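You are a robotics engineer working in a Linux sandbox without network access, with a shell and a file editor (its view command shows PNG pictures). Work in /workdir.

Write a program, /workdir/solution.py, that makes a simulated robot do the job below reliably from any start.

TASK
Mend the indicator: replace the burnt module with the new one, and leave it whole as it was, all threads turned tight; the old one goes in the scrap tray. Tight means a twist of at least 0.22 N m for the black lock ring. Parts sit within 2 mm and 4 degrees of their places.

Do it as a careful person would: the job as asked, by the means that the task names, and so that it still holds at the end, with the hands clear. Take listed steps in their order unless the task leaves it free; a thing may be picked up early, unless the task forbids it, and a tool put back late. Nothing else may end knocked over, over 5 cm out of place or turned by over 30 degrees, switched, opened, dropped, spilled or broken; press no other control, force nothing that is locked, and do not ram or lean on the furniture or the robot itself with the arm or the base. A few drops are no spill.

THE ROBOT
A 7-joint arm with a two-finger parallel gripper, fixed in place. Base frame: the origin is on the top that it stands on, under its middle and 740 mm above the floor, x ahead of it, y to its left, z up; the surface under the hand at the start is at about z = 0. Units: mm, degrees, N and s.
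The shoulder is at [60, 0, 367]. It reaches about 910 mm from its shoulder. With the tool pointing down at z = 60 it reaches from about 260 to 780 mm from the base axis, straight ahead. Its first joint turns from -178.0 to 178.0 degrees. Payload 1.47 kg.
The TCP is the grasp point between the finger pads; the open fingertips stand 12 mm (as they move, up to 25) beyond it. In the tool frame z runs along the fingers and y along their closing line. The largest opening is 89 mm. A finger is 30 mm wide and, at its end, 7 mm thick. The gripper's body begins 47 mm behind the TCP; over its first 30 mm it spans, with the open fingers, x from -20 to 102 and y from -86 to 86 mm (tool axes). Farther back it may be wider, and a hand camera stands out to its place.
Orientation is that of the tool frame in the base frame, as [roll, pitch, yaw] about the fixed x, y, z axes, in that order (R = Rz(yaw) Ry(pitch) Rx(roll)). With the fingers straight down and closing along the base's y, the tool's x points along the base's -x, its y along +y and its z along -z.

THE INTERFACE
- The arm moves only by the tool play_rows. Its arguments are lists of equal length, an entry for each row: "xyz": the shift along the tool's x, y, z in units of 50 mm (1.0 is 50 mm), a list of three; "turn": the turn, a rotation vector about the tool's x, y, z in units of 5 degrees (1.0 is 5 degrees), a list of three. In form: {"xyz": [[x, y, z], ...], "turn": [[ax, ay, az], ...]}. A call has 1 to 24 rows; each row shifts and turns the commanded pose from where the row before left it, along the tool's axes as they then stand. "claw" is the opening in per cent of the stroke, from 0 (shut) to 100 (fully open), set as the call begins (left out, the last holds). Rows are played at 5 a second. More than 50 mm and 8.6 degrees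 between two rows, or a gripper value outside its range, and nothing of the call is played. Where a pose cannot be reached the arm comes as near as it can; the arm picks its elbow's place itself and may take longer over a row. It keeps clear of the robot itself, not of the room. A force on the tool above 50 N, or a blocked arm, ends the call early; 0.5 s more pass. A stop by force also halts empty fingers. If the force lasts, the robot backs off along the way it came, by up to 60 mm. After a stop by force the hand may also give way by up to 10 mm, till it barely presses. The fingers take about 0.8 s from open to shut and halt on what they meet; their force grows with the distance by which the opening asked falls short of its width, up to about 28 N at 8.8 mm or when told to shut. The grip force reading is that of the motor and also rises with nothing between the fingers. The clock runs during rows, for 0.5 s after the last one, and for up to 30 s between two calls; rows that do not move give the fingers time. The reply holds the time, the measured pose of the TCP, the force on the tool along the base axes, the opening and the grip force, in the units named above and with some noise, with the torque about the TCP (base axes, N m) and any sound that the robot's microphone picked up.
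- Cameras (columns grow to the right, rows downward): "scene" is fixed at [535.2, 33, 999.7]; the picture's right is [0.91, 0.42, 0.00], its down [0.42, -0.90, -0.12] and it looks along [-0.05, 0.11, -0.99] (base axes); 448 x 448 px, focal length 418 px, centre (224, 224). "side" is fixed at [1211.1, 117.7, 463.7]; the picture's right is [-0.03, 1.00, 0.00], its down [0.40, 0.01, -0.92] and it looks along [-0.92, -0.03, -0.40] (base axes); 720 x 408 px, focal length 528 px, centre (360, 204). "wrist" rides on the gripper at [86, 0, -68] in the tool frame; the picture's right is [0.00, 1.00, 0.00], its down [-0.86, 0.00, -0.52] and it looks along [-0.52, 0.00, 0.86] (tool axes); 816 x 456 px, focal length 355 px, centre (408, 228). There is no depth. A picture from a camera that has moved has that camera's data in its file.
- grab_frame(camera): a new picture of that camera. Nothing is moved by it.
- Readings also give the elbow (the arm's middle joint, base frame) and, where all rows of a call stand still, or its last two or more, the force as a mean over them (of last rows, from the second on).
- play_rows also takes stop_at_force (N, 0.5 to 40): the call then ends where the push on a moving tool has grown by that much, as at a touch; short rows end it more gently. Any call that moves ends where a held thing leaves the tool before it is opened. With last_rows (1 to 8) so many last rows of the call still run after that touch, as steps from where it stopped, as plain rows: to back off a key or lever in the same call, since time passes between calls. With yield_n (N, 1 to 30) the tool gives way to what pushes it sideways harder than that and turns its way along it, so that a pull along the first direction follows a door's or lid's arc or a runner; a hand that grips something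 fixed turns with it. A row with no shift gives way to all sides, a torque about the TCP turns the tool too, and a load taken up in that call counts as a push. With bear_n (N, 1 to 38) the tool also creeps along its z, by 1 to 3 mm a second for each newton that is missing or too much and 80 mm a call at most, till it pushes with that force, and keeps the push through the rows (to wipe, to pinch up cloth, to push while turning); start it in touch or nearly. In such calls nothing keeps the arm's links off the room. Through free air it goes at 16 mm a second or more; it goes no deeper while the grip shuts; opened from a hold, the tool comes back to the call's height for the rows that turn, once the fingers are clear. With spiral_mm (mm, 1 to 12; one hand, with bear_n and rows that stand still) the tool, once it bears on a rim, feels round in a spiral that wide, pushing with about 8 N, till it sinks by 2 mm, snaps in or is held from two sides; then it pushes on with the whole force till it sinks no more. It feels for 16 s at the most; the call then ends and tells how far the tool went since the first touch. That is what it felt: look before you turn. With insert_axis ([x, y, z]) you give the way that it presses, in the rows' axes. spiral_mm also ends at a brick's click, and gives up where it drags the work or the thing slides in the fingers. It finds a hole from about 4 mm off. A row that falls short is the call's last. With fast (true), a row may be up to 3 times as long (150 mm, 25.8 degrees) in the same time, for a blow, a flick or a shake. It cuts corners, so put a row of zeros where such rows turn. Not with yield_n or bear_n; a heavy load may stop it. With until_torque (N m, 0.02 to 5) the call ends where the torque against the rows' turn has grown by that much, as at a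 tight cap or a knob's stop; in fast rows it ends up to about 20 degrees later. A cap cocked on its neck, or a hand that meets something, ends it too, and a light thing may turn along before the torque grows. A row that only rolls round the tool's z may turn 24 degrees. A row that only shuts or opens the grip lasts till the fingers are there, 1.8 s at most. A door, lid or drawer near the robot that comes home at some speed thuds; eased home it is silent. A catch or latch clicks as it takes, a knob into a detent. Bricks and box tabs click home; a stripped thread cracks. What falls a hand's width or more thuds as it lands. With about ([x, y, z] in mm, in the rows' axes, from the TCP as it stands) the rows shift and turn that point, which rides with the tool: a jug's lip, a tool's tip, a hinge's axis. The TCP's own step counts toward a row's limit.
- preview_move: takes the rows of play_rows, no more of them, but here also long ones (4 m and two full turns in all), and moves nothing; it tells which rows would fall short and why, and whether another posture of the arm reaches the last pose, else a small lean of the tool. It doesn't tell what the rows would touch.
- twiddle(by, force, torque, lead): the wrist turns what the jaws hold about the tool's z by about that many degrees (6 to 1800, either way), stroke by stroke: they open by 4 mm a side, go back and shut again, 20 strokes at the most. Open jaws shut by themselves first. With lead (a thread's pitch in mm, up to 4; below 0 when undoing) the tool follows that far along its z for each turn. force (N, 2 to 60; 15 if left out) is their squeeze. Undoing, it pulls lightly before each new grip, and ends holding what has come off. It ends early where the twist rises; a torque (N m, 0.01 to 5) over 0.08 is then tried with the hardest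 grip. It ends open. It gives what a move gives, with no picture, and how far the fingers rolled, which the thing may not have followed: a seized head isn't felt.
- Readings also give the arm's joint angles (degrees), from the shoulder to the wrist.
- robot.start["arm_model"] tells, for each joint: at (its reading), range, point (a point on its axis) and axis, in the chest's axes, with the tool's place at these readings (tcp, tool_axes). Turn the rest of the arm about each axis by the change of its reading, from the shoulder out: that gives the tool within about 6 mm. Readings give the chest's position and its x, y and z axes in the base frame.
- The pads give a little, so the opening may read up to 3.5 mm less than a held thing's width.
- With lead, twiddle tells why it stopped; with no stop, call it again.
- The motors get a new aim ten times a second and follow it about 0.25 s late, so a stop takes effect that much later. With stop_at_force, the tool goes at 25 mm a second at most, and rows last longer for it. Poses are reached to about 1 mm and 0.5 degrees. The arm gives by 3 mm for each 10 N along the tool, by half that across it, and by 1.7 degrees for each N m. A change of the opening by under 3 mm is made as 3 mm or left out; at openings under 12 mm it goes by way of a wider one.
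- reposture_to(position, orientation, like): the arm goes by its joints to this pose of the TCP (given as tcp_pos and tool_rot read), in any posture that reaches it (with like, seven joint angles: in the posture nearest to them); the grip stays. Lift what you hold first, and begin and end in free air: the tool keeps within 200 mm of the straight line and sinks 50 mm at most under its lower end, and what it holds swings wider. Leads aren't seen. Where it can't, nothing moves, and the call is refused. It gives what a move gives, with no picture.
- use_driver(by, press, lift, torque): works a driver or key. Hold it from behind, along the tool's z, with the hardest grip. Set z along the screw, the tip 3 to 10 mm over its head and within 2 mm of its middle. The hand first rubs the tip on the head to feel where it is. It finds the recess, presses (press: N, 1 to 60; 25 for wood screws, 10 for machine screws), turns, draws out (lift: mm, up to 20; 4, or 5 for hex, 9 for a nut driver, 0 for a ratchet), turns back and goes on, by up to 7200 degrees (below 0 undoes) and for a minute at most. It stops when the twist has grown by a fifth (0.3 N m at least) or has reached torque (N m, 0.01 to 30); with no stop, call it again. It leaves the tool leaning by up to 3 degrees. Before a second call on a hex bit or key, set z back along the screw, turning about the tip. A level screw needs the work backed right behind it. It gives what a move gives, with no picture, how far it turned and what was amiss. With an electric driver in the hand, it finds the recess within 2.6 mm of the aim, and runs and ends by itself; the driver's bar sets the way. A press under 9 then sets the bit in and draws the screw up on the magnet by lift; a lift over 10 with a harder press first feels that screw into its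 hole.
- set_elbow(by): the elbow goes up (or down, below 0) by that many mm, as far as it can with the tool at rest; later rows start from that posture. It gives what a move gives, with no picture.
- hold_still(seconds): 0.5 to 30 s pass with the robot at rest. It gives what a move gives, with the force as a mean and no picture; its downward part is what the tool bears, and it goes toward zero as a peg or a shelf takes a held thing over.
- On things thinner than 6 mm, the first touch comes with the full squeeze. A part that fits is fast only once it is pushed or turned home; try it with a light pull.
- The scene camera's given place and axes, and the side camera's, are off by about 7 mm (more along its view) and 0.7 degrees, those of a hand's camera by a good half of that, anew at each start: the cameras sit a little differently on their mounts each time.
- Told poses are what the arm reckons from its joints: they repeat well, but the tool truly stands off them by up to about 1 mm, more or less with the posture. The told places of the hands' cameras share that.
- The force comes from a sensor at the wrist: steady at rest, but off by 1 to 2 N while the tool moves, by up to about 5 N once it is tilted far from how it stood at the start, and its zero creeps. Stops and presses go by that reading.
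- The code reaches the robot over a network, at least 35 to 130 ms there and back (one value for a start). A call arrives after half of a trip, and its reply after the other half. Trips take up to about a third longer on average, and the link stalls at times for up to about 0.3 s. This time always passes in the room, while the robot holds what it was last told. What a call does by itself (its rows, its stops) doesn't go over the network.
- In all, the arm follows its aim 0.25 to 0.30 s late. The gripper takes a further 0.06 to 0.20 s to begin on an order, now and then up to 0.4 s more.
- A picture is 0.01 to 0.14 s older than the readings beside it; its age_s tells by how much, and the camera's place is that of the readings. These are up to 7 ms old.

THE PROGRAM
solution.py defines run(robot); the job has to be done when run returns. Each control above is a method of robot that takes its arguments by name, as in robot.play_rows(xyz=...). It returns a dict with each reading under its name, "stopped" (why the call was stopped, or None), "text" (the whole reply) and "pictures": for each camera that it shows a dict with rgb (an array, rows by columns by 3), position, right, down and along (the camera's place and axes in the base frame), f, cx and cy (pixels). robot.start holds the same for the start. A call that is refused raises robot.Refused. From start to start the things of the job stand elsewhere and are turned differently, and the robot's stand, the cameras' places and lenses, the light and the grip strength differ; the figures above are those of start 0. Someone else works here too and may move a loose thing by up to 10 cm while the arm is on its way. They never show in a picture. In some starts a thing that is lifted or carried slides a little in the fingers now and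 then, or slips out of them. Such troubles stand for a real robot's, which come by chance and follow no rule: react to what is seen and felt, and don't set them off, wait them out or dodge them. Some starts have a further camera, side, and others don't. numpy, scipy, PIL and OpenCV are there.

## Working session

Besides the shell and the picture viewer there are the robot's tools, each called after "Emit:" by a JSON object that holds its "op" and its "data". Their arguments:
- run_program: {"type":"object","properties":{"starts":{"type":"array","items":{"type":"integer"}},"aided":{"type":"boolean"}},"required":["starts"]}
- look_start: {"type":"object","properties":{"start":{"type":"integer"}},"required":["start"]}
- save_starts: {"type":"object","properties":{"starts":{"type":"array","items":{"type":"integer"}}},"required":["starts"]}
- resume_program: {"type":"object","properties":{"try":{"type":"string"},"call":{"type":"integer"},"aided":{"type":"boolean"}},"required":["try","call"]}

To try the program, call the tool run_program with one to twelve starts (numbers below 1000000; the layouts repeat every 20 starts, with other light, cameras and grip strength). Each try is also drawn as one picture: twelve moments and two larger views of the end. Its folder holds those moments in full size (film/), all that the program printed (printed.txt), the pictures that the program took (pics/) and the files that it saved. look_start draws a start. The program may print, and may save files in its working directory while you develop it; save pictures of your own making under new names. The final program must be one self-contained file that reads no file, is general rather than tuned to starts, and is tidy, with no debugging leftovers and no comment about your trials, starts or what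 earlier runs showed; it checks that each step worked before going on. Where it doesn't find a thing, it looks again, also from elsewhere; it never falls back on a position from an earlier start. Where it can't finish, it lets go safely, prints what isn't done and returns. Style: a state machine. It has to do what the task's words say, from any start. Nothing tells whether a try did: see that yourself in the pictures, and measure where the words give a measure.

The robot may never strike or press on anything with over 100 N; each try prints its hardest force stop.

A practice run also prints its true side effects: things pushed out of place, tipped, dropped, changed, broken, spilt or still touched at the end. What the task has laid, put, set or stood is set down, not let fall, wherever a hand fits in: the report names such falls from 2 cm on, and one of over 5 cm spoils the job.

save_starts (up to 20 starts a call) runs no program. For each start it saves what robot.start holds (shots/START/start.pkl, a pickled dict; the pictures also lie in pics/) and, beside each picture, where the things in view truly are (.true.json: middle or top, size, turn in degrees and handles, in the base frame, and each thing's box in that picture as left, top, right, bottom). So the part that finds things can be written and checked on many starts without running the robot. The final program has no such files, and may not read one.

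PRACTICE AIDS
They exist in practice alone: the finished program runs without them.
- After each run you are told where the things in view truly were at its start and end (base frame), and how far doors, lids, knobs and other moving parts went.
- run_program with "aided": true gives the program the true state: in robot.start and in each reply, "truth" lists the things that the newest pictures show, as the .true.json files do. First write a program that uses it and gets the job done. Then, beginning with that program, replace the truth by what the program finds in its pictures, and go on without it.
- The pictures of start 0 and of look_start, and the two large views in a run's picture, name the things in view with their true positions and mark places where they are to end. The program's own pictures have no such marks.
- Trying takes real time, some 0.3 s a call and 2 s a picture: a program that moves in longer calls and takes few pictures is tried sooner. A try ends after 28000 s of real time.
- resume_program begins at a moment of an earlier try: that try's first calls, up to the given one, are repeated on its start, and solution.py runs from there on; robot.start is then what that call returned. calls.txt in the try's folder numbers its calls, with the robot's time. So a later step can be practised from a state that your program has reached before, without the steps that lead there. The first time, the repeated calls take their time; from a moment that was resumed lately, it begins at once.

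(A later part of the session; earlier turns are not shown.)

```bash
cd /workdir && for s in 31 32; do echo "== $s"; grep -vE "turn \(|feel -[2-5][0-9]\.[0-9] False" runs/021_start$s/printed.txt | cut -c1-190 | sed -n '1,120p'; done
```

```text
== 31
   0.0 SURVEY lockring q 
   6.5   unfold [-63. -22.   5. 131.   2.  71. 121.] -> [ -5. -16.   1. 131.   0.  65.  -0.]
  23.1   cal [-1.62  4.63 -5.75 -0.38  0.36  0.14] score 0.85 [448.93 -30.08   0.22] ([450.0, -30.0, 65.0], 'tilt', 0, 'yaw', 180.0)
  23.1   cal [-1.    3.31 -5.84 -0.21  0.45  0.11] score 0.88 [448.91 -30.07   0.1 ] ([450.0, -30.0, 65.0], 'tilt', 0, 'yaw', 180.0)
  40.0   cal [-1.49  4.07 -7.58 -0.3   0.38  0.33] score 0.86 [449.66 -29.4    0.37] ([450.0, -30.0, 65.0], 'tilt', 0, 'yaw', 180.0)
  40.0 UNSCREW lockring q [-35.   8.  29. 146.  -9.  27. -93.]
 113.8   feel 5.0 True [450.6 -29.4  62.6] p 0.4 [2.9, 1.3, -0.4] 
 123.7   unfold [-41.  20.  32. 144. -29.  21.  22.] -> [ -4. -16.   0. 131.   0.  64.   0.]
 134.8   feel 5.0 True [450.4 -29.6  63.8] p -0.1 [2.2, -0.8, 0.1] 
 163.6   feel 5.0 False [450.2 -29.9  69.2] p -0.0 [0.0, 0.4, -0.3] 
 163.6 PARK lockring q [-46.  26.  35. 142. -42.  22. -49.]
 172.4   unfold [-43.  12.  37. 145. -16.  26.  12.] -> [ -4. -16.   0. 131.   0.  65.  -0.]
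 177.9   load [448.72  98.63  62.48] moved [-1.75  0.64  0.62] lean 0.0>0.0 w 57.1 #10 T ([450.0, 98.0, 64.0], 'tilt', 0, 'yaw', 0.0)
 184.0   feel -14.0 True [450.6  99.5  24.2] p 0.1 [0.4, 0.0, 0.2] foot -0.9
 186.9 LOCATE lockring q [  6.  20.   7. 143.  -7.  17.   5.]
 196.3   study lock ring like 0.68/0.68 n2 raw [449.7   99.39   7.71] tilt 1.2 -> [449.84  99.38   8.  ] #12 T ([451.0, 98.0, 8.0], 'tilt', 0, 'yaw', 0.0)
 196.3 PICK dome q [  8.  19.   6. 143.  -7.  18.   6.]
 208.9   measure dome [449.6  -29.84  65.5 ] d [-0.06 -0.37 -0.  ] tcp [450.3 -29.5  82.9] h -4.4 p 0.2 w 41.5 #13 T ([450.0, -30.0, 65.0], 'tilt', 0, 'yaw', 180.0)
 208.9 PARK dome q [ -4.  17.  -0. 145.  -0.  18.   0.]
 215.6   load [590.03  49.82  76.7 ] moved [0. 0. 0.] lean 0.2>0.2 w 41.5 #14 T ([591.0, 49.0, 76.0], 'tilt', 0, 'yaw', 165.0)
 221.9   feel -14.0 True [591.2  49.7  38.9] p -0.0 [-0.1, 0.2, 0.1] foot 0.0
 224.6 LOCATE dome q [  6.  36.  -1. 113.   0.  32.  25.]
 234.2   study dome like 0.95/0.95 n2 raw [591.28  49.65  21.63] tilt 0.8 -> [591.17  49.67  21.5 ] #16 T ([591.0, 49.0, 21.0], 'tilt', 0, 'yaw', 165.0)
 234.2 PICK diffuser q [  6.  33.  -0. 114.   1.  33.  24.]
 246.1   measure diffuser [449.62 -29.44  69.85] d [-0.06 -0.35 -0.  ] tcp [449.4 -29.1  90.7] h -4.4 p 0.2 w 35.7 #17 T ([450.0, -30.0, 70.0], 'tilt', 0, 'yaw', 180.0)
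 246.1 PARK diffuser q [ -5.  15.   1. 146.  -0.  19.   0.]
 252.6   load [549.8  160.05  63.25] moved [-0.  0.  0.] lean 0.2>0.2 w 35.7 #18 T ([551.0, 159.0, 63.0], 'tilt', 0, 'yaw', 165.0)
 259.1   feel -14.0 True [549.9 160.5  28.6] p 0.2 [-0.1, 0.3, -0.1] foot -0.1
 262.0 LOCATE diffuser q [ 17.  33.   1. 118.  -2.  30.  39.]
 271.7   study diffuser like 0.91/0.91 n2 raw [550.34 159.82   8.02] tilt 1.1 -> [550.44 159.83   7.85] #20 T ([551.0, 159.0, 8.0], 'tilt', 0, 'yaw', 165.0)
 271.7 PICK reflector q [ 17.  33.   1. 117.  -1.  30.  38.]
 282.8   measure reflector [449.23 -29.15  56.  ] d [-0.44  0.16 -0.  ] tcp [449.6 -29.3  75.1] h -4.0 p 0.1 w 35.1 #21 T ([449.0, -30.0, 56.0], 'tilt', 0, 'yaw', -180.0)
 282.8 PARK reflector q [ -5.  18.   0. 145.  -0.  16.   0.]
 289.3   load [449.72 209.73  66.7 ] moved [-0. -0. -0.] lean 0.1>0.1 w 35.1 #22 T ([450.0, 209.0, 67.0], 'tilt', 0, 'yaw', 164.0)
 295.4   feel -14.0 True [449.8 209.3  31. ] p 0.2 [-0.2, 0.3, 0.2] foot -0.1
 298.2 LOCATE reflector q [ 25.  24.   2. 134.  -3.  22.  50.]
 306.2   study reflector like 0.80/0.80 n2 raw [449.71 209.12  13.01] tilt 1.2 -> [449.2  209.15  12.  ] #24 T ([450.0, 208.0, 12.0], 'tilt', 0, 'yaw', 164.0)
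 306.2 PICK burntmodule q [ 25.  23.   3. 134.  -2.  23.  49.]
 313.3   feel -18.4 False [449.8 -29.2  77.2] p -0.0 [-0.2, 0.3, 0.0] 
 317.5   measure burnt module [449.74 -29.53  50.7 ] d [ 0.08 -0.14 -0.  ] tcp [449.7 -29.   75.3] h -4.3 p -0.2 w 36.5 #25 T ([450.0, -30.0, 51.0], 'tilt', 0, 'yaw', 180.0)
 320.0   measure burnt module [449.75 -29.36  50.7 ] d [ 0.06 -0.37 -0.  ] tcp [449.6 -28.9  75.2] h -4.3 p 0.1 w 22.0 #26 T ([450.0, -30.0, 51.0], 'tilt', 0, 'yaw', -180.0)
 320.0 SCRAP burntmodule q [ -4.  18.   0. 145.  -1.  16.   1.]
 330.5   tray scrap tray [ 227.01 -120.89   -0.02] T [230.0, -120.0, 10.0]
 333.7   load [ 226.99 -121.29   62.1 ] moved [-0.  0. -0.] lean 0.1>0.1 w 22.0 #28 T ([227.0, -122.0, 62.0], 'tilt', 0, 'yaw', 119.0)
 339.5   feel -14.0 True [ 228.  -121.4   34.8] p 0.4 [-0.3, 0.3, -0.6] foot 3.6
 342.4 LOCATE burntmodule q [-30.  -4. -11. 181. -13.   4.  38.]
 365.1   study burnt module like 0.85/0.85 n2 raw [ 226.8  -123.26   10.83] tilt 1.7 -> [ 226.79 -123.22   10.7 ] #30 T ([227.0, -123.0, 11.0], 'tilt', 0, 'yaw', 118.0)
 365.1 LOCATE newmodule q [ -6.  -4. -43. 179. -35.   5.  52.]
 379.9   unfold [ 27.  23. -26. 143.  32.  19. -24.] -> [ -4. -16.  -0. 131.  -0.  64.   0.]
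 383.8   tray spares tray [624.09 -99.3  154.62] T [626.0, -100.0, 10.0]
 399.4   study new module like 0.91/0.91 n2 raw [625.31 -98.72  11.56] tilt 1.8 -> [625.1  -98.83  10.7 ] #33 T ([626.0, -100.0, 11.0], 'tilt', 0, 'yaw', 155.0)
 399.4 PICK newmodule q [ -9.  40.  -1. 103.   1.  37. -16.]
 409.4   measure new module [625.33 -99.47  10.7 ] d [ 0.2  -0.37 -0.  ] tcp [624.5 -99.1  35.2] h 5.0 p -0.1 w 21.5 #34 T ([626.0, -100.0, 11.0], 'tilt', 0, 'yaw', 154.0)
 409.4 SEAT newmodule q [ -9.  47.  -1. 101.   1.  32. -16.]
 414.6   load [450.01 -29.34  66.3 ] moved [ 0. -0. -0.] lean -0.1>-0.1 w 21.5 #35 T ([450.0, -30.0, 67.0], 'tilt', 0, 'yaw', 145.0)
 421.5   feel -11.0 True [448.3 -29.1  75.2] p -0.2 [-0.2, 0.0, 0.3] foot 44.0 off [-0.72 -0.15]
 424.2 LOCATE newmodule q [ -1.  15.  -3. 145.   2.  20.  -1.]
 433.8   study new module like 0.96/0.96 n2 raw [449.24 -29.49  51.54] tilt 3.3 -> [449.24 -29.49  51.54] #37 T ([450.0, -30.0, 51.0], 'tilt', 0, 'yaw', 145.0)
 433.8 LOCATE reflector q [  1.  10.  -5. 146.   2.  24.  -2.]
 443.2   study reflector like 0.80/0.80 n2 raw [449.86 209.06  13.43] tilt 1.1 -> [449.56 209.02  12.  ] #39 T ([450.0, 208.0, 12.0], 'tilt', 0, 'yaw', 164.0)
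 443.2 PICK reflector q [ 31.  23.  -2. 134.   3.  23.  46.]
 454.6   measure reflector [449.23 209.41  12.  ] d [-0.34  0.36 -0.  ] tcp [449.8 209.   30.5] h -19.4 p -0.1 w 35.1 #40 T ([450.0, 208.0, 12.0], 'tilt', 0, 'yaw', 165.0)
 454.6 SEAT reflector q [ 30.  32.  -2. 132.   3.  16.  45.]
 460.4   load [449.49 -29.1   82.1 ] moved [ 0. -0. -0.] lean -0.1>-0.1 w 35.1 #41 T ([450.0, -30.0, 82.0], 'tilt', 0, 'yaw', 179.0)
 466.6   feel -21.9 True [450.7 -29.8  74.5] p -0.1 [0.0, 0.2, 0.3] foot 44.0 off [ 0.39 -0.2 ]
 469.1 LOCATE reflector q [  2.  13.  -6. 145.   4.  22.  -4.]
 478.7   study reflector like 0.71/0.71 n2 raw [450.34 -30.2   56.7 ] tilt 0.5 -> [450.34 -30.2   56.7 ] #43 T ([450.0, -31.0, 56.0], 'tilt', 0, 'yaw', -180.0)
 478.7 LOCATE diffuser q [  4.   9.  -8. 146.   3.  26.  -2.]
 488.9   study diffuser like 0.90/0.90 n2 raw [550.47 159.83   8.23] tilt 1.4 -> [550.46 159.78   7.85] #45 T ([551.0, 159.0, 8.0], 'tilt', 0, 'yaw', 165.0)
 488.9 PICK diffuser q [ 26.  33.  -8. 118.   9.  30.  32.]
 500.4   measure diffuser [549.64 159.34   7.85] d [-0.71 -0.11 -0.  ] tcp [550.6 159.4  28.5] h -19.9 p -0.0 w 35.7 #46 T ([551.0, 158.0, 8.0], 'tilt', 0, 'yaw', 165.0)
 500.4 SEAT diffuser q [ 25.  41.  -7. 115.  10.  25.  31.]
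 506.3   load [450.24 -29.48  87.45] moved [ 0. -0.  0.] lean -0.0>-0.0 w 35.7 #47 T ([451.0, -30.0, 87.0], 'tilt', 0, 'yaw', -179.0)
 512.0   feel -13.8 True [450.9 -29.2  90.1] p 0.1 [0.1, 0.3, 0.4] foot 61.6 off [ 0.37 -0.06]
 514.5 LOCATE diffuser q [  8.  12. -11. 146.   6.  23.  -4.]
 524.0   study diffuser like 0.70/0.70 n2 raw [450.16 -29.42  70.12] tilt 1.5 -> [450.16 -29.42  70.12] #49 T ([450.0, -30.0, 70.0], 'tilt', 0, 'yaw', -179.0)
 524.0 LOCATE dome q [ 10.   7. -14. 145.   4.  28.  -3.]
 532.9   study dome like 0.95/0.95 n2 raw [591.08  49.67  21.68] tilt 0.8 -> [590.97  49.66  21.5 ] #51 T ([591.0, 49.0, 21.0], 'tilt', 0, 'yaw', 165.0)
 532.9 PICK dome q [ 20.  35. -15. 113.  15.  35.  14.]
 542.1   measure dome [590.41  49.67  21.5 ] d [-0.61 -0.15 -0.  ] tcp [590.9  49.9  38. ] h -19.8 p 0.1 w 41.5 #52 T ([591.0, 49.0, 21.0], 'tilt', 0, 'yaw', 165.0)
 542.1 SEAT dome q [ 18.  42. -12. 111.  18.  28.  13.]
 547.8   load [449.75 -29.11 109.47] moved [-0.6   0.23  1.43] lean 0.1>3.5 w 41.5 #53 T ([451.0, -29.0, 111.0], 'tilt', 0, 'yaw', -180.0)
 555.9   feel -41.4 True [449.4 -28.1 108.9] p 3.3 [0.0, 0.1, -0.1] foot 69.4 off [-0.34  0.66]
 558.2   load [448.98 -29.01 111.44] moved [-0. -0. -0.] lean 3.5>3.5 w 41.5 #54 T ([450.0, -29.0, 113.0], 'tilt', 2, 'yaw', -179.0)
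 563.1   feel -41.4 True [449.3 -28.5 109.1] p 3.7 [0.0, 0.3, 0.0] foot 69.6 off [-0.28  0.35]
 565.5   load [449.41 -29.73 111.64] moved [ 0. -0. -0.] lean 3.5>3.5 w 41.5 #55 T ([450.0, -30.0, 113.0], 'tilt', 2, 'yaw', -179.0)
 570.5   feel -41.4 True [449.8 -28.  108.7] p 3.5 [0.1, 0.4, 0.0] foot 69.2 off [0.12 0.66]
 572.9   load [449.21 -29.32 111.74] moved [ 0. -0. -0.] lean 3.5>3.5 w 41.5 #56 T ([450.0, -29.0, 113.0], 'tilt', 2, 'yaw', -180.0)
 578.0   feel -41.4 True [448.9 -28.3 108.8] p 3.7 [0.0, 0.1, 0.0] foot 69.3 off [-0.7   0.39]
 580.4   load [448.68 -28.93 112.04] moved [-0.  0.  0.] lean 3.5>3.5 w 41.5 #57 T ([450.0, -29.0, 113.0], 'tilt', 2, 'yaw', -180.0)
 586.5   feel -41.4 True [449.5 -28.3 108.7] p 3.3 [0.2, 0.0, 0.0] foot 69.2 off [-0.22  0.47]
 588.8   load [448.64 -28.71 112.24] moved [-0.  0.  0.] lean 3.5>3.5 w 41.5 #58 T ([450.0, -29.0, 113.0], 'tilt', 1, 'yaw', -180.0)
 597.1   feel -41.4 True [448.9 -29.6 108.5] p 3.3 [0.1, 0.3, 0.0] foot 69.0 off [-0.73 -0.87]
 599.5   load [448.27 -30.31 112.14] moved [ 0. -0.  0.] lean 3.5>3.5 w 41.5 #59 T ([449.0, -30.0, 113.0], 'tilt', 1, 'yaw', -180.0)
 604.7   feel -41.4 True [450.5 -28.7 108.5] p 3.7 [0.1, 0.3, 0.2] foot 69.0 off [0.93 0.24]
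 607.1   load [450.71 -29.03 111.54] moved [ 0.  0. -0.] lean 3.5>3.5 w 41.5 #60 T ([452.0, -29.0, 113.0], 'tilt', 0, 'yaw', -179.0)
 612.5   feel -41.4 True [448.6 -28.7 108.2] p 3.3 [0.0, 0.0, -0.1] foot 68.7 off [-1.09  0.  ]
seat: the dome does not go into its seat
 613.7 PARK dome q [ 15.   7. -18. 149.   6.  21.  -4.]
 618.6   load [560.39  89.35  76.34] moved [ 0. -0.  0.] lean 3.5>3.5 w 41.5 #61 T ([562.0, 88.0, 78.0], 'tilt', 0, 'yaw', 165.0)
 623.3   feel -14.0 True [559.2  90.6  46.2] p 3.7 [-0.1, 0.1, 0.3] foot 6.7
 626.0 LOCATE dome q [ 24.  31. -12. 122.  10.  25.  24.]
 635.4   study dome like 0.96/0.96 n2 raw [560.94  89.12  21.89] tilt 0.6 -> [560.77  89.2   21.5 ] #63 T ([561.0, 88.0, 21.0], 'tilt', 0, 'yaw', 164.0)
the dome is not yet where it is to go
 635.4 PICK dome q [ 20.  31. -10. 119.  10.  31.  23.]
 648.0   measure dome [560.52  89.37  21.5 ] d [-0.39 -0.22 -0.  ] tcp [560.6  89.7  39.1] h -19.7 p 0.3 w 41.5 #64 T ([561.0, 88.0, 21.0], 'tilt', 0, 'yaw', 164.0)
 648.0 SEAT dome q [ 19.  38.  -8. 118.  12.  24.  22.]
 653.6   load [448.97 -28.84 111.2 ] moved [-0.  0.  0.] lean 0.3>0.3 w 41.5 #65 T ([449.0, -29.0, 111.0], 'tilt', 0, 'yaw', 179.0)
 664.4   feel -41.4 True [449.6 -29.3  83.2] p 0.5 [0.1, 0.0, 0.4] foot 44.1 off [ 0.02 -0.24]
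 667.0 LOCATE dome q [ 10.  10. -13. 146.   6.  24.  -4.]
 676.5   study dome like 0.95/0.95 n2 raw [449.94 -29.56  65.57] tilt 0.7 -> [449.94 -29.56  65.57] #67 T ([450.0, -30.0, 65.0], 'tilt', 0, 'yaw', 180.0)
 676.5 LOCATE lockring q [ 10.   7. -14. 146.   4.  28.  -2.]
 686.6   study lock ring like 0.67/0.67 n2 raw [449.74  99.25   7.8 ] tilt 1.3 -> [449.86  99.31   8.  ] #69 T ([451.0, 98.0, 8.0], 'tilt', 0, 'yaw', 0.0)
 686.6 PICK lockring q [ 11.  20.   3. 142.  -3.  18.   3.]
 698.5   measure lock ring [450.22  98.84   8.  ] d [ 0.22  0.08 -0.  ] tcp [449.8  98.8  23.8] h 14.0 p 0.2 w 57.1 #70 T ([451.0, 98.0, 8.0], 'tilt', 0, 'yaw', 0.0)
 698.5 SEAT lockring q [ 14.  30.   0. 140.  -3.  10.   3.]
 704.0   load [449.91 -29.43 107.2 ] moved [-0.  0.  0.] lean 0.2>0.2 w 57.1 #71 T ([450.0, -30.0, 107.0], 'tilt', 0, 'yaw', -18.0)
 717.8   feel -54.2 True [449.2 -29.3  64.1] p 0.2 [-0.4, 0.1, 0.1] foot 40.3 off [-0.05  0.06]
 720.1 LOCATE lockring q [  1.  16.  -4. 146.   4.  18.  -2.]
 729.5   study lock ring like 0.78/0.78 n2 raw [449.67 -29.53  47.65] tilt 3.6 -> [449.67 -29.53  47.65] #73 T ([450.0, -30.0, 48.0], 'tilt', 0, 'yaw', -18.0)
== 32
   0.0 SURVEY lockring q 
   6.9   unfold [-98. -53.  69. 128.  49.  82. 131.] -> [-21.  -1.   6. 116.   0.  65.  -0.]
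  23.8   cal [-1.03  4.71  5.85 -0.48 -0.07 -0.07] score 0.81 [ 515.83 -120.07  134.93] ([516.0, -120.0, 65.0], 'tilt', 0, 'yaw', -45.0)
  23.8   cal [-1.12  5.29  6.39 -0.59 -0.09 -0.07] score 0.82 [ 515.85 -120.13  134.92] ([516.0, -120.0, 65.0], 'tilt', 0, 'yaw', -45.0)
  40.7   cal [-1.22  3.23  3.5  -0.18 -0.08 -0.06] score 0.86 [ 516.07 -120.25  134.94] ([516.0, -120.0, 65.0], 'tilt', 0, 'yaw', -45.0)
  40.7 UNSCREW lockring q [-56.  25.  41. 127. -28.  37. -80.]
 118.8   feel 5.0 True [ 516.5 -120.2   62.8] p -0.1 [-0.9, 0.5, -0.2] 
 141.6   feel 5.0 True [ 516.2 -120.2   63.6] p -0.3 [-0.2, -0.2, -0.5] 
 159.1   feel 5.0 False [ 515.9 -120.4   69.6] p 0.2 [0.0, 0.5, -0.3] 
 159.1 PARK lockring q [-59.  39.  42. 125. -48.  34. -46.]
 168.2   unfold [-50.  25.  35. 127. -25.  34.  18.] -> [-60.  -0.  45. 115.   0.  65.  -0.]
 173.6   load [ 418.43 -209.18   62.74] moved [-1.74  0.05  0.75] lean 0.2>0.6 w 57.6 #10 T ([420.0, -210.0, 64.0], 'tilt', 0, 'yaw', 99.0)
 180.1   feel -14.0 True [ 420.1 -210.1   24.3] p 0.3 [-0.3, 0.5, 0.1] foot -0.9
 182.8 LOCATE lockring q [-57.  24.  23. 138. -26.  21.  19.]
 192.4   study lock ring like 0.61/0.61 n26 raw [ 420.05 -209.98    7.58] tilt 1.2 -> [ 420.3  -210.19    8.  ] #12 T ([420.0, -210.0, 8.0], 'tilt', 0, 'yaw', 99.0)
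 192.4 PICK dome q [-56.  23.  23. 139. -25.  21.  19.]
 206.6   measure dome [ 515.8  -119.75   65.5 ] d [-0.4   0.05 -0.  ] tcp [ 515.9 -119.9   82.6] h -15.0 p -0.1 w 41.6 #13 T ([516.0, -120.0, 65.0], 'tilt', 0, 'yaw', -45.0)
 206.6 PARK dome q [-45.  31.  28. 127. -29.  29.  20.]
 213.3   load [ 520.33 -279.6    76.1 ] moved [-0.  0.  0.] lean -0.1>-0.1 w 41.6 #14 T ([521.0, -280.0, 76.0], 'tilt', 1, 'yaw', -61.0)
 219.8   feel -14.0 True [ 520.2 -280.1   38.8] p -0.1 [0.0, 0.5, 0.1] foot 0.2
 222.6 LOCATE dome q [-53.  39.  22. 111. -24.  35.  16.]
 232.2   study dome like 0.95/0.95 n2 raw [ 520.28 -280.51   21.44] tilt 0.9 -> [ 520.22 -280.46   21.5 ] #16 T ([520.0, -280.0, 21.0], 'tilt', 0, 'yaw', -62.0)
 232.2 PICK diffuser q [-53.  37.  22. 111. -23.  36.  15.]
 247.4   measure diffuser [ 516.07 -120.     69.85] d [-0.1  -0.11 -0.  ] tcp [ 516.2 -119.9   90. ] h -14.7 p -0.0 w 35.2 #17 T ([517.0, -120.0, 71.0], 'tilt', 0, 'yaw', -45.0)
 247.4 PARK diffuser q [-44.  29.  28. 127. -27.  30.  19.]
 253.2   load [ 599.88 -229.69   63.45] moved [ 0. -0.  0.] lean 0.0>0.0 w 35.2 #18 T ([600.0, -229.0, 64.0], 'tilt', 0, 'yaw', -36.0)
 259.9   feel -14.0 True [ 600.5 -229.8   27.4] p -0.0 [0.0, 0.0, -0.3] foot -0.6
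 262.6 LOCATE diffuser q [-47.  47.  27.  97. -29.  43.   0.]
 272.4   study diffuser like 0.94/0.94 n2 raw [ 600.45 -229.81    8.16] tilt 0.0 -> [ 600.38 -229.73    7.85] #20 T ([601.0, -230.0, 8.0], 'tilt', 0, 'yaw', -36.0)
 272.4 PICK reflector q [-46.  47.  26.  98. -29.  42.   1.]
 283.0   measure reflector [ 516.29 -120.33   56.  ] d [ 0.24 -0.   -0.  ] tcp [ 516.1 -120.3   74.8] h -15.0 p 0.1 w 35.2 #21 T ([516.0, -120.0, 56.0], 'tilt', 0, 'yaw', -45.0)
 283.0 PARK reflector q [-43.  31.  26. 126. -30.  28.  22.]
 292.9   load [439.5    9.44  67.7 ] moved [-0. -0. -0.] lean 0.1>0.1 w 35.2 #22 T ([439.0, 10.0, 68.0], 'tilt', 0, 'yaw', -35.0)
 299.5   feel -14.0 True [439.5   9.3  30.7] p 0.1 [0.0, 0.5, -0.4] foot -0.1
 302.2 LOCATE reflector q [-38.  21.  33. 146. -35.  20.  33.]
 317.2   unfold [-46.  34.  29. 126. -34.  28.  25.] -> [-58.  -0.  43. 115.  -0.  65.   0.]
 342.9   study reflector like 0.01/0.74 n26 raw [409.61 -37.93  12.28] tilt 0.7 -> [409.52 -38.06  12.  ] #24 T ([410.0, -38.0, 12.0], 'tilt', 0, 'yaw', -33.0)
 342.9 PICK burntmodule q [-36.  20.  32. 146. -32.  20.  30.]
 357.0   feel -17.4 False [ 515.1 -120.9   76.9] p -0.2 [-0.1, -0.2, -0.5] 
 359.2   measure burnt module [ 516.28 -120.51   50.7 ] d [ 0.21 -0.25 -0.  ] tcp [ 516.2 -119.9   75.9] h -14.9 p 0.3 w 35.6 #25 T ([516.0, -120.0, 51.0], 'tilt', 0, 'yaw', -45.0)
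 362.0   measure burnt module [ 516.41 -120.31   50.7 ] d [ 0.27 -0.33 -0.  ] tcp [ 516.2 -119.9   75.9] h -14.9 p 0.3 w 21.6 #26 T ([516.0, -120.0, 51.0], 'tilt', 0, 'yaw', -45.0)
 362.0 SCRAP burntmodule q [-44.  32.  27. 126. -31.  28.  22.]
 373.4   tray scrap tray [ 732.64 -211.57  134.79] T [735.0, -212.0, 10.0]
 385.8   unfold [-47.  30.  30. 127. -29.  30.  21.] -> [-58.   0.  43. 115.  -0.  65.   0.]
 391.1   load [ 704.55 -208.19   59.02] moved [-0.56  0.07  3.67] lean 0.3>-1.3 w 21.6 #28 T ([705.0, -208.0, 59.0], 'tilt', 1, 'yaw', -81.0)
 399.4   feel -14.0 True [ 705.7 -209.5   40.1] p -1.1 [-0.4, 0.1, 0.4] foot 4.5
 402.0 LOCATE burntmodule q [-31.  63.  22.  64. -23.  58.  40.]
 428.3   unfold [-45.  34.  28. 125. -34.  28.  24.] -> [-59.   0.  44. 115.  -0.  65.  -0.]
 432.9   study burnt module like 0.82/0.82 n2 raw [ 704.78 -209.22   11.67] tilt 2.0 -> [ 704.78 -209.2    10.7 ] #30 T ([705.0, -209.0, 11.0], 'tilt', 0, 'yaw', -81.0)
 432.9 LOCATE newmodule q [-32.  62.  23.  66. -25.  56.  41.]
 446.8   tray spares tray [471.26 156.34 118.68] T [471.0, 158.0, 10.0]
 460.2   unfold [-43.  33.  26. 126. -30.  28.  22.] -> [-53.   0.  38. 115.   0.  65.  -0.]
 488.4   study new module like 0.90/0.90 n2 raw [470.92 157.56  11.09] tilt 1.6 -> [470.76 157.59  10.7 ] #33 T ([471.0, 158.0, 11.0], 'tilt', 0, 'yaw', -61.0)
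 488.4 PICK newmodule q [-16.  28.  33. 133. -34.  27.  40.]
 518.4   measure new module [471.19 157.27  10.7 ] d [ 0.21 -0.03 -0.  ] tcp [470.4 157.1  35.8] h 35.6 p 0.1 w 21.6 #34 T ([471.0, 158.0, 11.0], 'tilt', 0, 'yaw', -61.0)
 518.4 SEAT newmodule q [-12.  36.  27. 130. -45.  23.  18.]
 530.6   load [ 516.78 -120.63   67.74] moved [-0.21  0.07 -0.74] lean 0.1>5.9 w 21.6 #35 T ([517.0, -120.0, 67.0], 'tilt', 0, 'yaw', -111.0)
 535.2   feel -11.0 True [ 513.6 -119.5   77.2] p 6.0 [-0.7, 0.3, -0.1] foot 46.3 off [ 0.19 -0.02]
 537.4   load [ 516.38 -120.22   66.72] moved [ 0. -0.  0.] lean 5.9>5.9 w 21.6 #36 T ([517.0, -120.0, 67.0], 'tilt', 6, 'yaw', -111.0)
 541.2   feel -11.0 True [ 513.3 -119.8   76.4] p 5.7 [-0.4, 0.4, -0.5] foot 45.5 off [-0.15 -0.3 ]
 543.4   load [ 515.92 -120.52   67.12] moved [-0.  0. -0.] lean 5.9>5.9 w 21.6 #37 T ([516.0, -120.0, 67.0], 'tilt', 6, 'yaw', -111.0)
 546.5   feel -11.0 True [ 514.5 -119.2   78.5] p 5.9 [-0.6, 0.3, -0.4] foot 47.6 off [0.94 0.55]
 548.7   load [ 517.32 -120.12   66.92] moved [0. 0. 0.] lean 5.9>5.9 w 21.6 #38 T ([518.0, -120.0, 66.0], 'tilt', 6, 'yaw', -111.0)
 554.4   feel -11.0 True [ 513.3 -119.7   76.5] p 6.0 [-0.1, 0.3, 0.1] foot 45.6 off [-0.05 -0.24]
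 556.6   load [ 515.37 -121.42   66.62] moved [-0.  0. -0.] lean 5.9>5.9 w 21.6 #39 T ([516.0, -121.0, 66.0], 'tilt', 6, 'yaw', -112.0)
 564.6   feel -11.0 True [ 513.1 -119.3   76.8] p 6.1 [-0.5, 0.0, -0.2] foot 45.9 off [-0.31  0.24]
 566.8   load [ 515.98 -119.93   67.31] moved [ 0. -0. -0.] lean 5.9>5.9 w 21.6 #40 T ([516.0, -120.0, 67.0], 'tilt', 6, 'yaw', -112.0)
 570.4   feel -11.0 True [ 513.2 -119.5   76.4] p 5.8 [-0.6, 0.6, 0.2] foot 45.5 off [-0.28 -0.07]
 572.6   load [ 516.49 -121.2    66.81] moved [ 0. -0.  0.] lean 5.9>5.9 w 21.6 #41 T ([517.0, -121.0, 67.0], 'tilt', 5, 'yaw', -112.0)
 576.0   feel -11.0 True [ 515.  -119.4   78.6] p 6.1 [-0.6, 0.4, 0.0] foot 47.7 off [1.56 0.65]
 578.3   load [ 517.29 -120.5    66.91] moved [0. 0. 0.] lean 5.9>5.9 w 21.6 #42 T ([518.0, -120.0, 66.0], 'tilt', 5, 'yaw', -112.0)
 582.0   feel -11.0 True [ 512.5 -119.8   76.3] p 5.8 [-0.1, 0.5, 0.2] foot 45.4 off [-0.88 -0.54]
 584.5 LOCATE newmodule q [-41.  25.  24. 133. -28.  20.  20.]
 594.3   study new module like 0.91/0.91 n2 raw [ 515.2  -120.53   51.16] tilt 1.1 -> [ 515.2  -120.53   51.16] #44 T ([515.0, -120.0, 51.0], 'tilt', 0, 'yaw', -113.0)
 594.3 LOCATE reflector q [-41.  23.  26. 128. -19.  32.  14.]
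 603.6   study reflector like 0.82/0.82 n2 raw [409.72 -38.14  12.5 ] tilt 0.5 -> [409.64 -38.06  12.  ] #46 T ([410.0, -38.0, 12.0], 'tilt', 0, 'yaw', -33.0)
 603.6 PICK reflector q [-38.  15.  27. 152. -24.  17.  17.]
 613.6   measure reflector [409.34 -38.42  12.  ] d [-0.28 -0.11 -0.  ] tcp [409.4 -38.3  31. ] h -5.2 p 0.4 w 35.2 #47 T ([410.0, -38.0, 12.0], 'tilt', 0, 'yaw', -33.0)
 613.6 SEAT reflector q [-27.  26.  12. 148. -42.   8.  30.]
 619.9   load [ 516.01 -120.31   82.2 ] moved [-0.  0.  0.] lean 0.4>0.4 w 35.2 #48 T ([516.0, -120.0, 82.0], 'tilt', 0, 'yaw', -42.0)
 626.0   feel -21.1 True [ 516.9 -119.8   74.7] p 0.5 [-0.4, 0.0, 0.3] foot 43.7 off [0.67 0.39]
 628.4 LOCATE reflector q [-42.  26.  26. 128. -22.  30.  16.]
 638.3   study reflector like 0.74/0.74 n2 raw [ 516.48 -119.87   56.18] tilt 0.4 -> [ 516.48 -119.87   56.18] #50 T ([517.0, -120.0, 56.0], 'tilt', 0, 'yaw', -42.0)
 638.3 LOCATE diffuser q [-42.  23.  26. 128. -18.  33.  13.]
 647.9   study diffuser like 0.94/0.94 n2 raw [ 600.71 -229.98    8.27] tilt 0.2 -> [ 600.63 -229.84    7.85] #52 T ([601.0, -230.0, 8.0], 'tilt', 0, 'yaw', -36.0)
 647.9 PICK diffuser q [-43.  46.  23.  98. -26.  42.  -1.]
 657.0   measure diffuser [ 600.88 -229.78    7.85] d [ 0.23 -0.13 -0.  ] tcp [ 600.5 -229.6   28.3] h -5.6 p -0.0 w 35.6 #53 T ([601.0, -229.0, 8.0], 'tilt', 0, 'yaw', -36.0)
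 657.0 SEAT diffuser q [-41.  52.  20.  96. -27.  37.  -0.]
 662.4   load [ 515.46 -121.14   88.05] moved [-0.  0. -0.] lean 0.0>0.0 w 35.6 #54 T ([516.0, -121.0, 88.0], 'tilt', 0, 'yaw', -45.0)
 670.5   feel -13.3 True [ 516.1 -120.8   90.2] p -0.2 [-0.6, 0.1, 0.1] foot 61.9 off [ 0.49 -0.59]
 673.1 LOCATE diffuser q [-44.  25.  28. 127. -22.  32.  16.]
 682.9   study diffuser like 0.84/0.84 n2 raw [ 516.33 -120.56   69.8 ] tilt 0.2 -> [ 516.33 -120.56   69.8 ] #56 T ([517.0, -120.0, 70.0], 'tilt', 0, 'yaw', -45.0)
 682.9 LOCATE dome q [-43.  21.  28. 128. -17.  35.  13.]
 693.8   study dome like 0.95/0.95 n2 raw [ 520.18 -280.47   21.29] tilt 0.8 -> [ 520.17 -280.47   21.5 ] #58 T ([520.0, -280.0, 21.0], 'tilt', 0, 'yaw', -62.0)
 693.8 PICK dome q [-52.  37.  21. 111. -22.  36.  14.]
 703.3   measure dome [ 519.73 -280.51   21.5 ] d [-0.36  0.09 -0.  ] tcp [ 520.1 -280.6   39. ] h -31.4 p 0.1 w 41.6 #59 T ([520.0, -280.0, 21.0], 'tilt', 0, 'yaw', -62.0)
 703.3 SEAT dome q [-49.  44.  17. 110. -24.  30.  16.]
 708.9   load [ 515.72 -120.22  111.3 ] moved [-0.  0.  0.] lean 0.1>0.1 w 41.6 #60 T ([517.0, -120.0, 111.0], 'tilt', 0, 'yaw', -45.0)
 714.5   feel -40.7 True [ 517.3 -119.7  106.3] p -0.0 [-0.6, 0.5, 0.3] foot 67.3 off [0.66 0.73]
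 716.9   load [ 516.12 -119.92  111.2 ] moved [ 0. -0.  0.] lean 0.1>0.1 w 41.6 #61 T ([517.0, -120.0, 111.0], 'tilt', 0, 'yaw', -45.0)
 723.6   feel -40.7 True [ 516.6 -120.2  106.1] p -0.1 [-0.8, 0.2, 0.1] foot 67.1 off [0.08 0.07]
 726.0   load [ 515.66 -119.3   111.  ] moved [-0.  0. -0.] lean 0.1>0.1 w 41.6 #62 T ([516.0, -119.0, 111.0], 'tilt', 0, 'yaw', -45.0)
 732.7   feel -40.7 True [ 517.8 -120.8  106.6] p 0.2 [-0.6, 0.4, -0.2] foot 67.6 off [ 1.48 -0.07]
 735.1   load [ 516.66 -119.8   110.9 ] moved [-0.  0.  0.] lean 0.1>0.1 w 41.6 #63 T ([517.0, -120.0, 111.0], 'tilt', 0, 'yaw', -45.0)
 740.9   feel -40.7 True [ 516.4 -120.6  106.5] p 0.3 [-0.3, 0.2, 0.1] foot 67.5 off [ 0.11 -0.46]
 743.3   load [ 515.55 -120.59  110.9 ] moved [ 0. -0.  0.] lean 0.1>0.1 w 41.6 #64 T ([516.0, -120.0, 111.0], 'tilt', 0, 'yaw', -45.0)
 749.9   feel -40.7 True [ 517.  -119.2  106. ] p 0.2 [-0.7, 0.4, 0.0] foot 67.0 off [0.31 1.05]
 752.3   load [ 515.97 -119.24  111.1 ] moved [-0.  0. -0.] lean 0.1>0.1 w 41.6 #65 T ([516.0, -119.0, 111.0], 'tilt', 0, 'yaw', -45.0)
 758.0   feel -40.7 True [ 516.7 -120.9  106.3] p 0.2 [-0.5, 0.6, -0.2] foot 67.3 off [ 0.44 -0.61]
 760.5   load [ 515.88 -120.53  110.9 ] moved [-0.  0.  0.] lean 0.1>0.1 w 41.6 #66 T ([516.0, -120.0, 111.0], 'tilt', 0, 'yaw', -45.0)
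 769.9   feel -40.7 True [ 517.5 -120.5  103.3] p -0.0 [-0.2, 0.2, 0.3] foot 64.3 off [1.05 0.01]
 772.3   load [ 517.09 -120.21  111.4 ] moved [-0.  0. -0.] lean 0.1>0.1 w 41.6 #67 T ([518.0, -120.0, 111.0], 'tilt', 0, 'yaw', -45.0)
 778.3   feel -40.7 True [ 515.3 -120.3  103.4] p -0.0 [-0.6, 0.6, 0.2] foot 64.4 off [-1.12 -0.35]
seat: the dome does not go into its seat
 779.6 PARK dome q [-43.  22.  28. 128. -19.  33.  14.]
 784.4   load [ 520.07 -279.74   76.7 ] moved [ 0.  0. -0.] lean 0.1>0.1 w 41.6 #68 T ([521.0, -280.0, 77.0], 'tilt', 0, 'yaw', -62.0)
 790.2   feel -14.0 True [ 520.5 -279.4   41.5] p -0.0 [-0.4, 0.3, 0.3] foot 2.5
 793.0 LOCATE dome q [-48.  38.  17. 111. -19.  34.  13.]
 809.4   study dome like 0.97/0.97 n2 raw [ 520.37 -279.43   21.56] tilt 0.9 -> [ 520.37 -279.46   21.5 ] #70 T ([520.0, -279.0, 21.0], 'tilt', 0, 'yaw', -63.0)
the dome is not yet where it is to go
```

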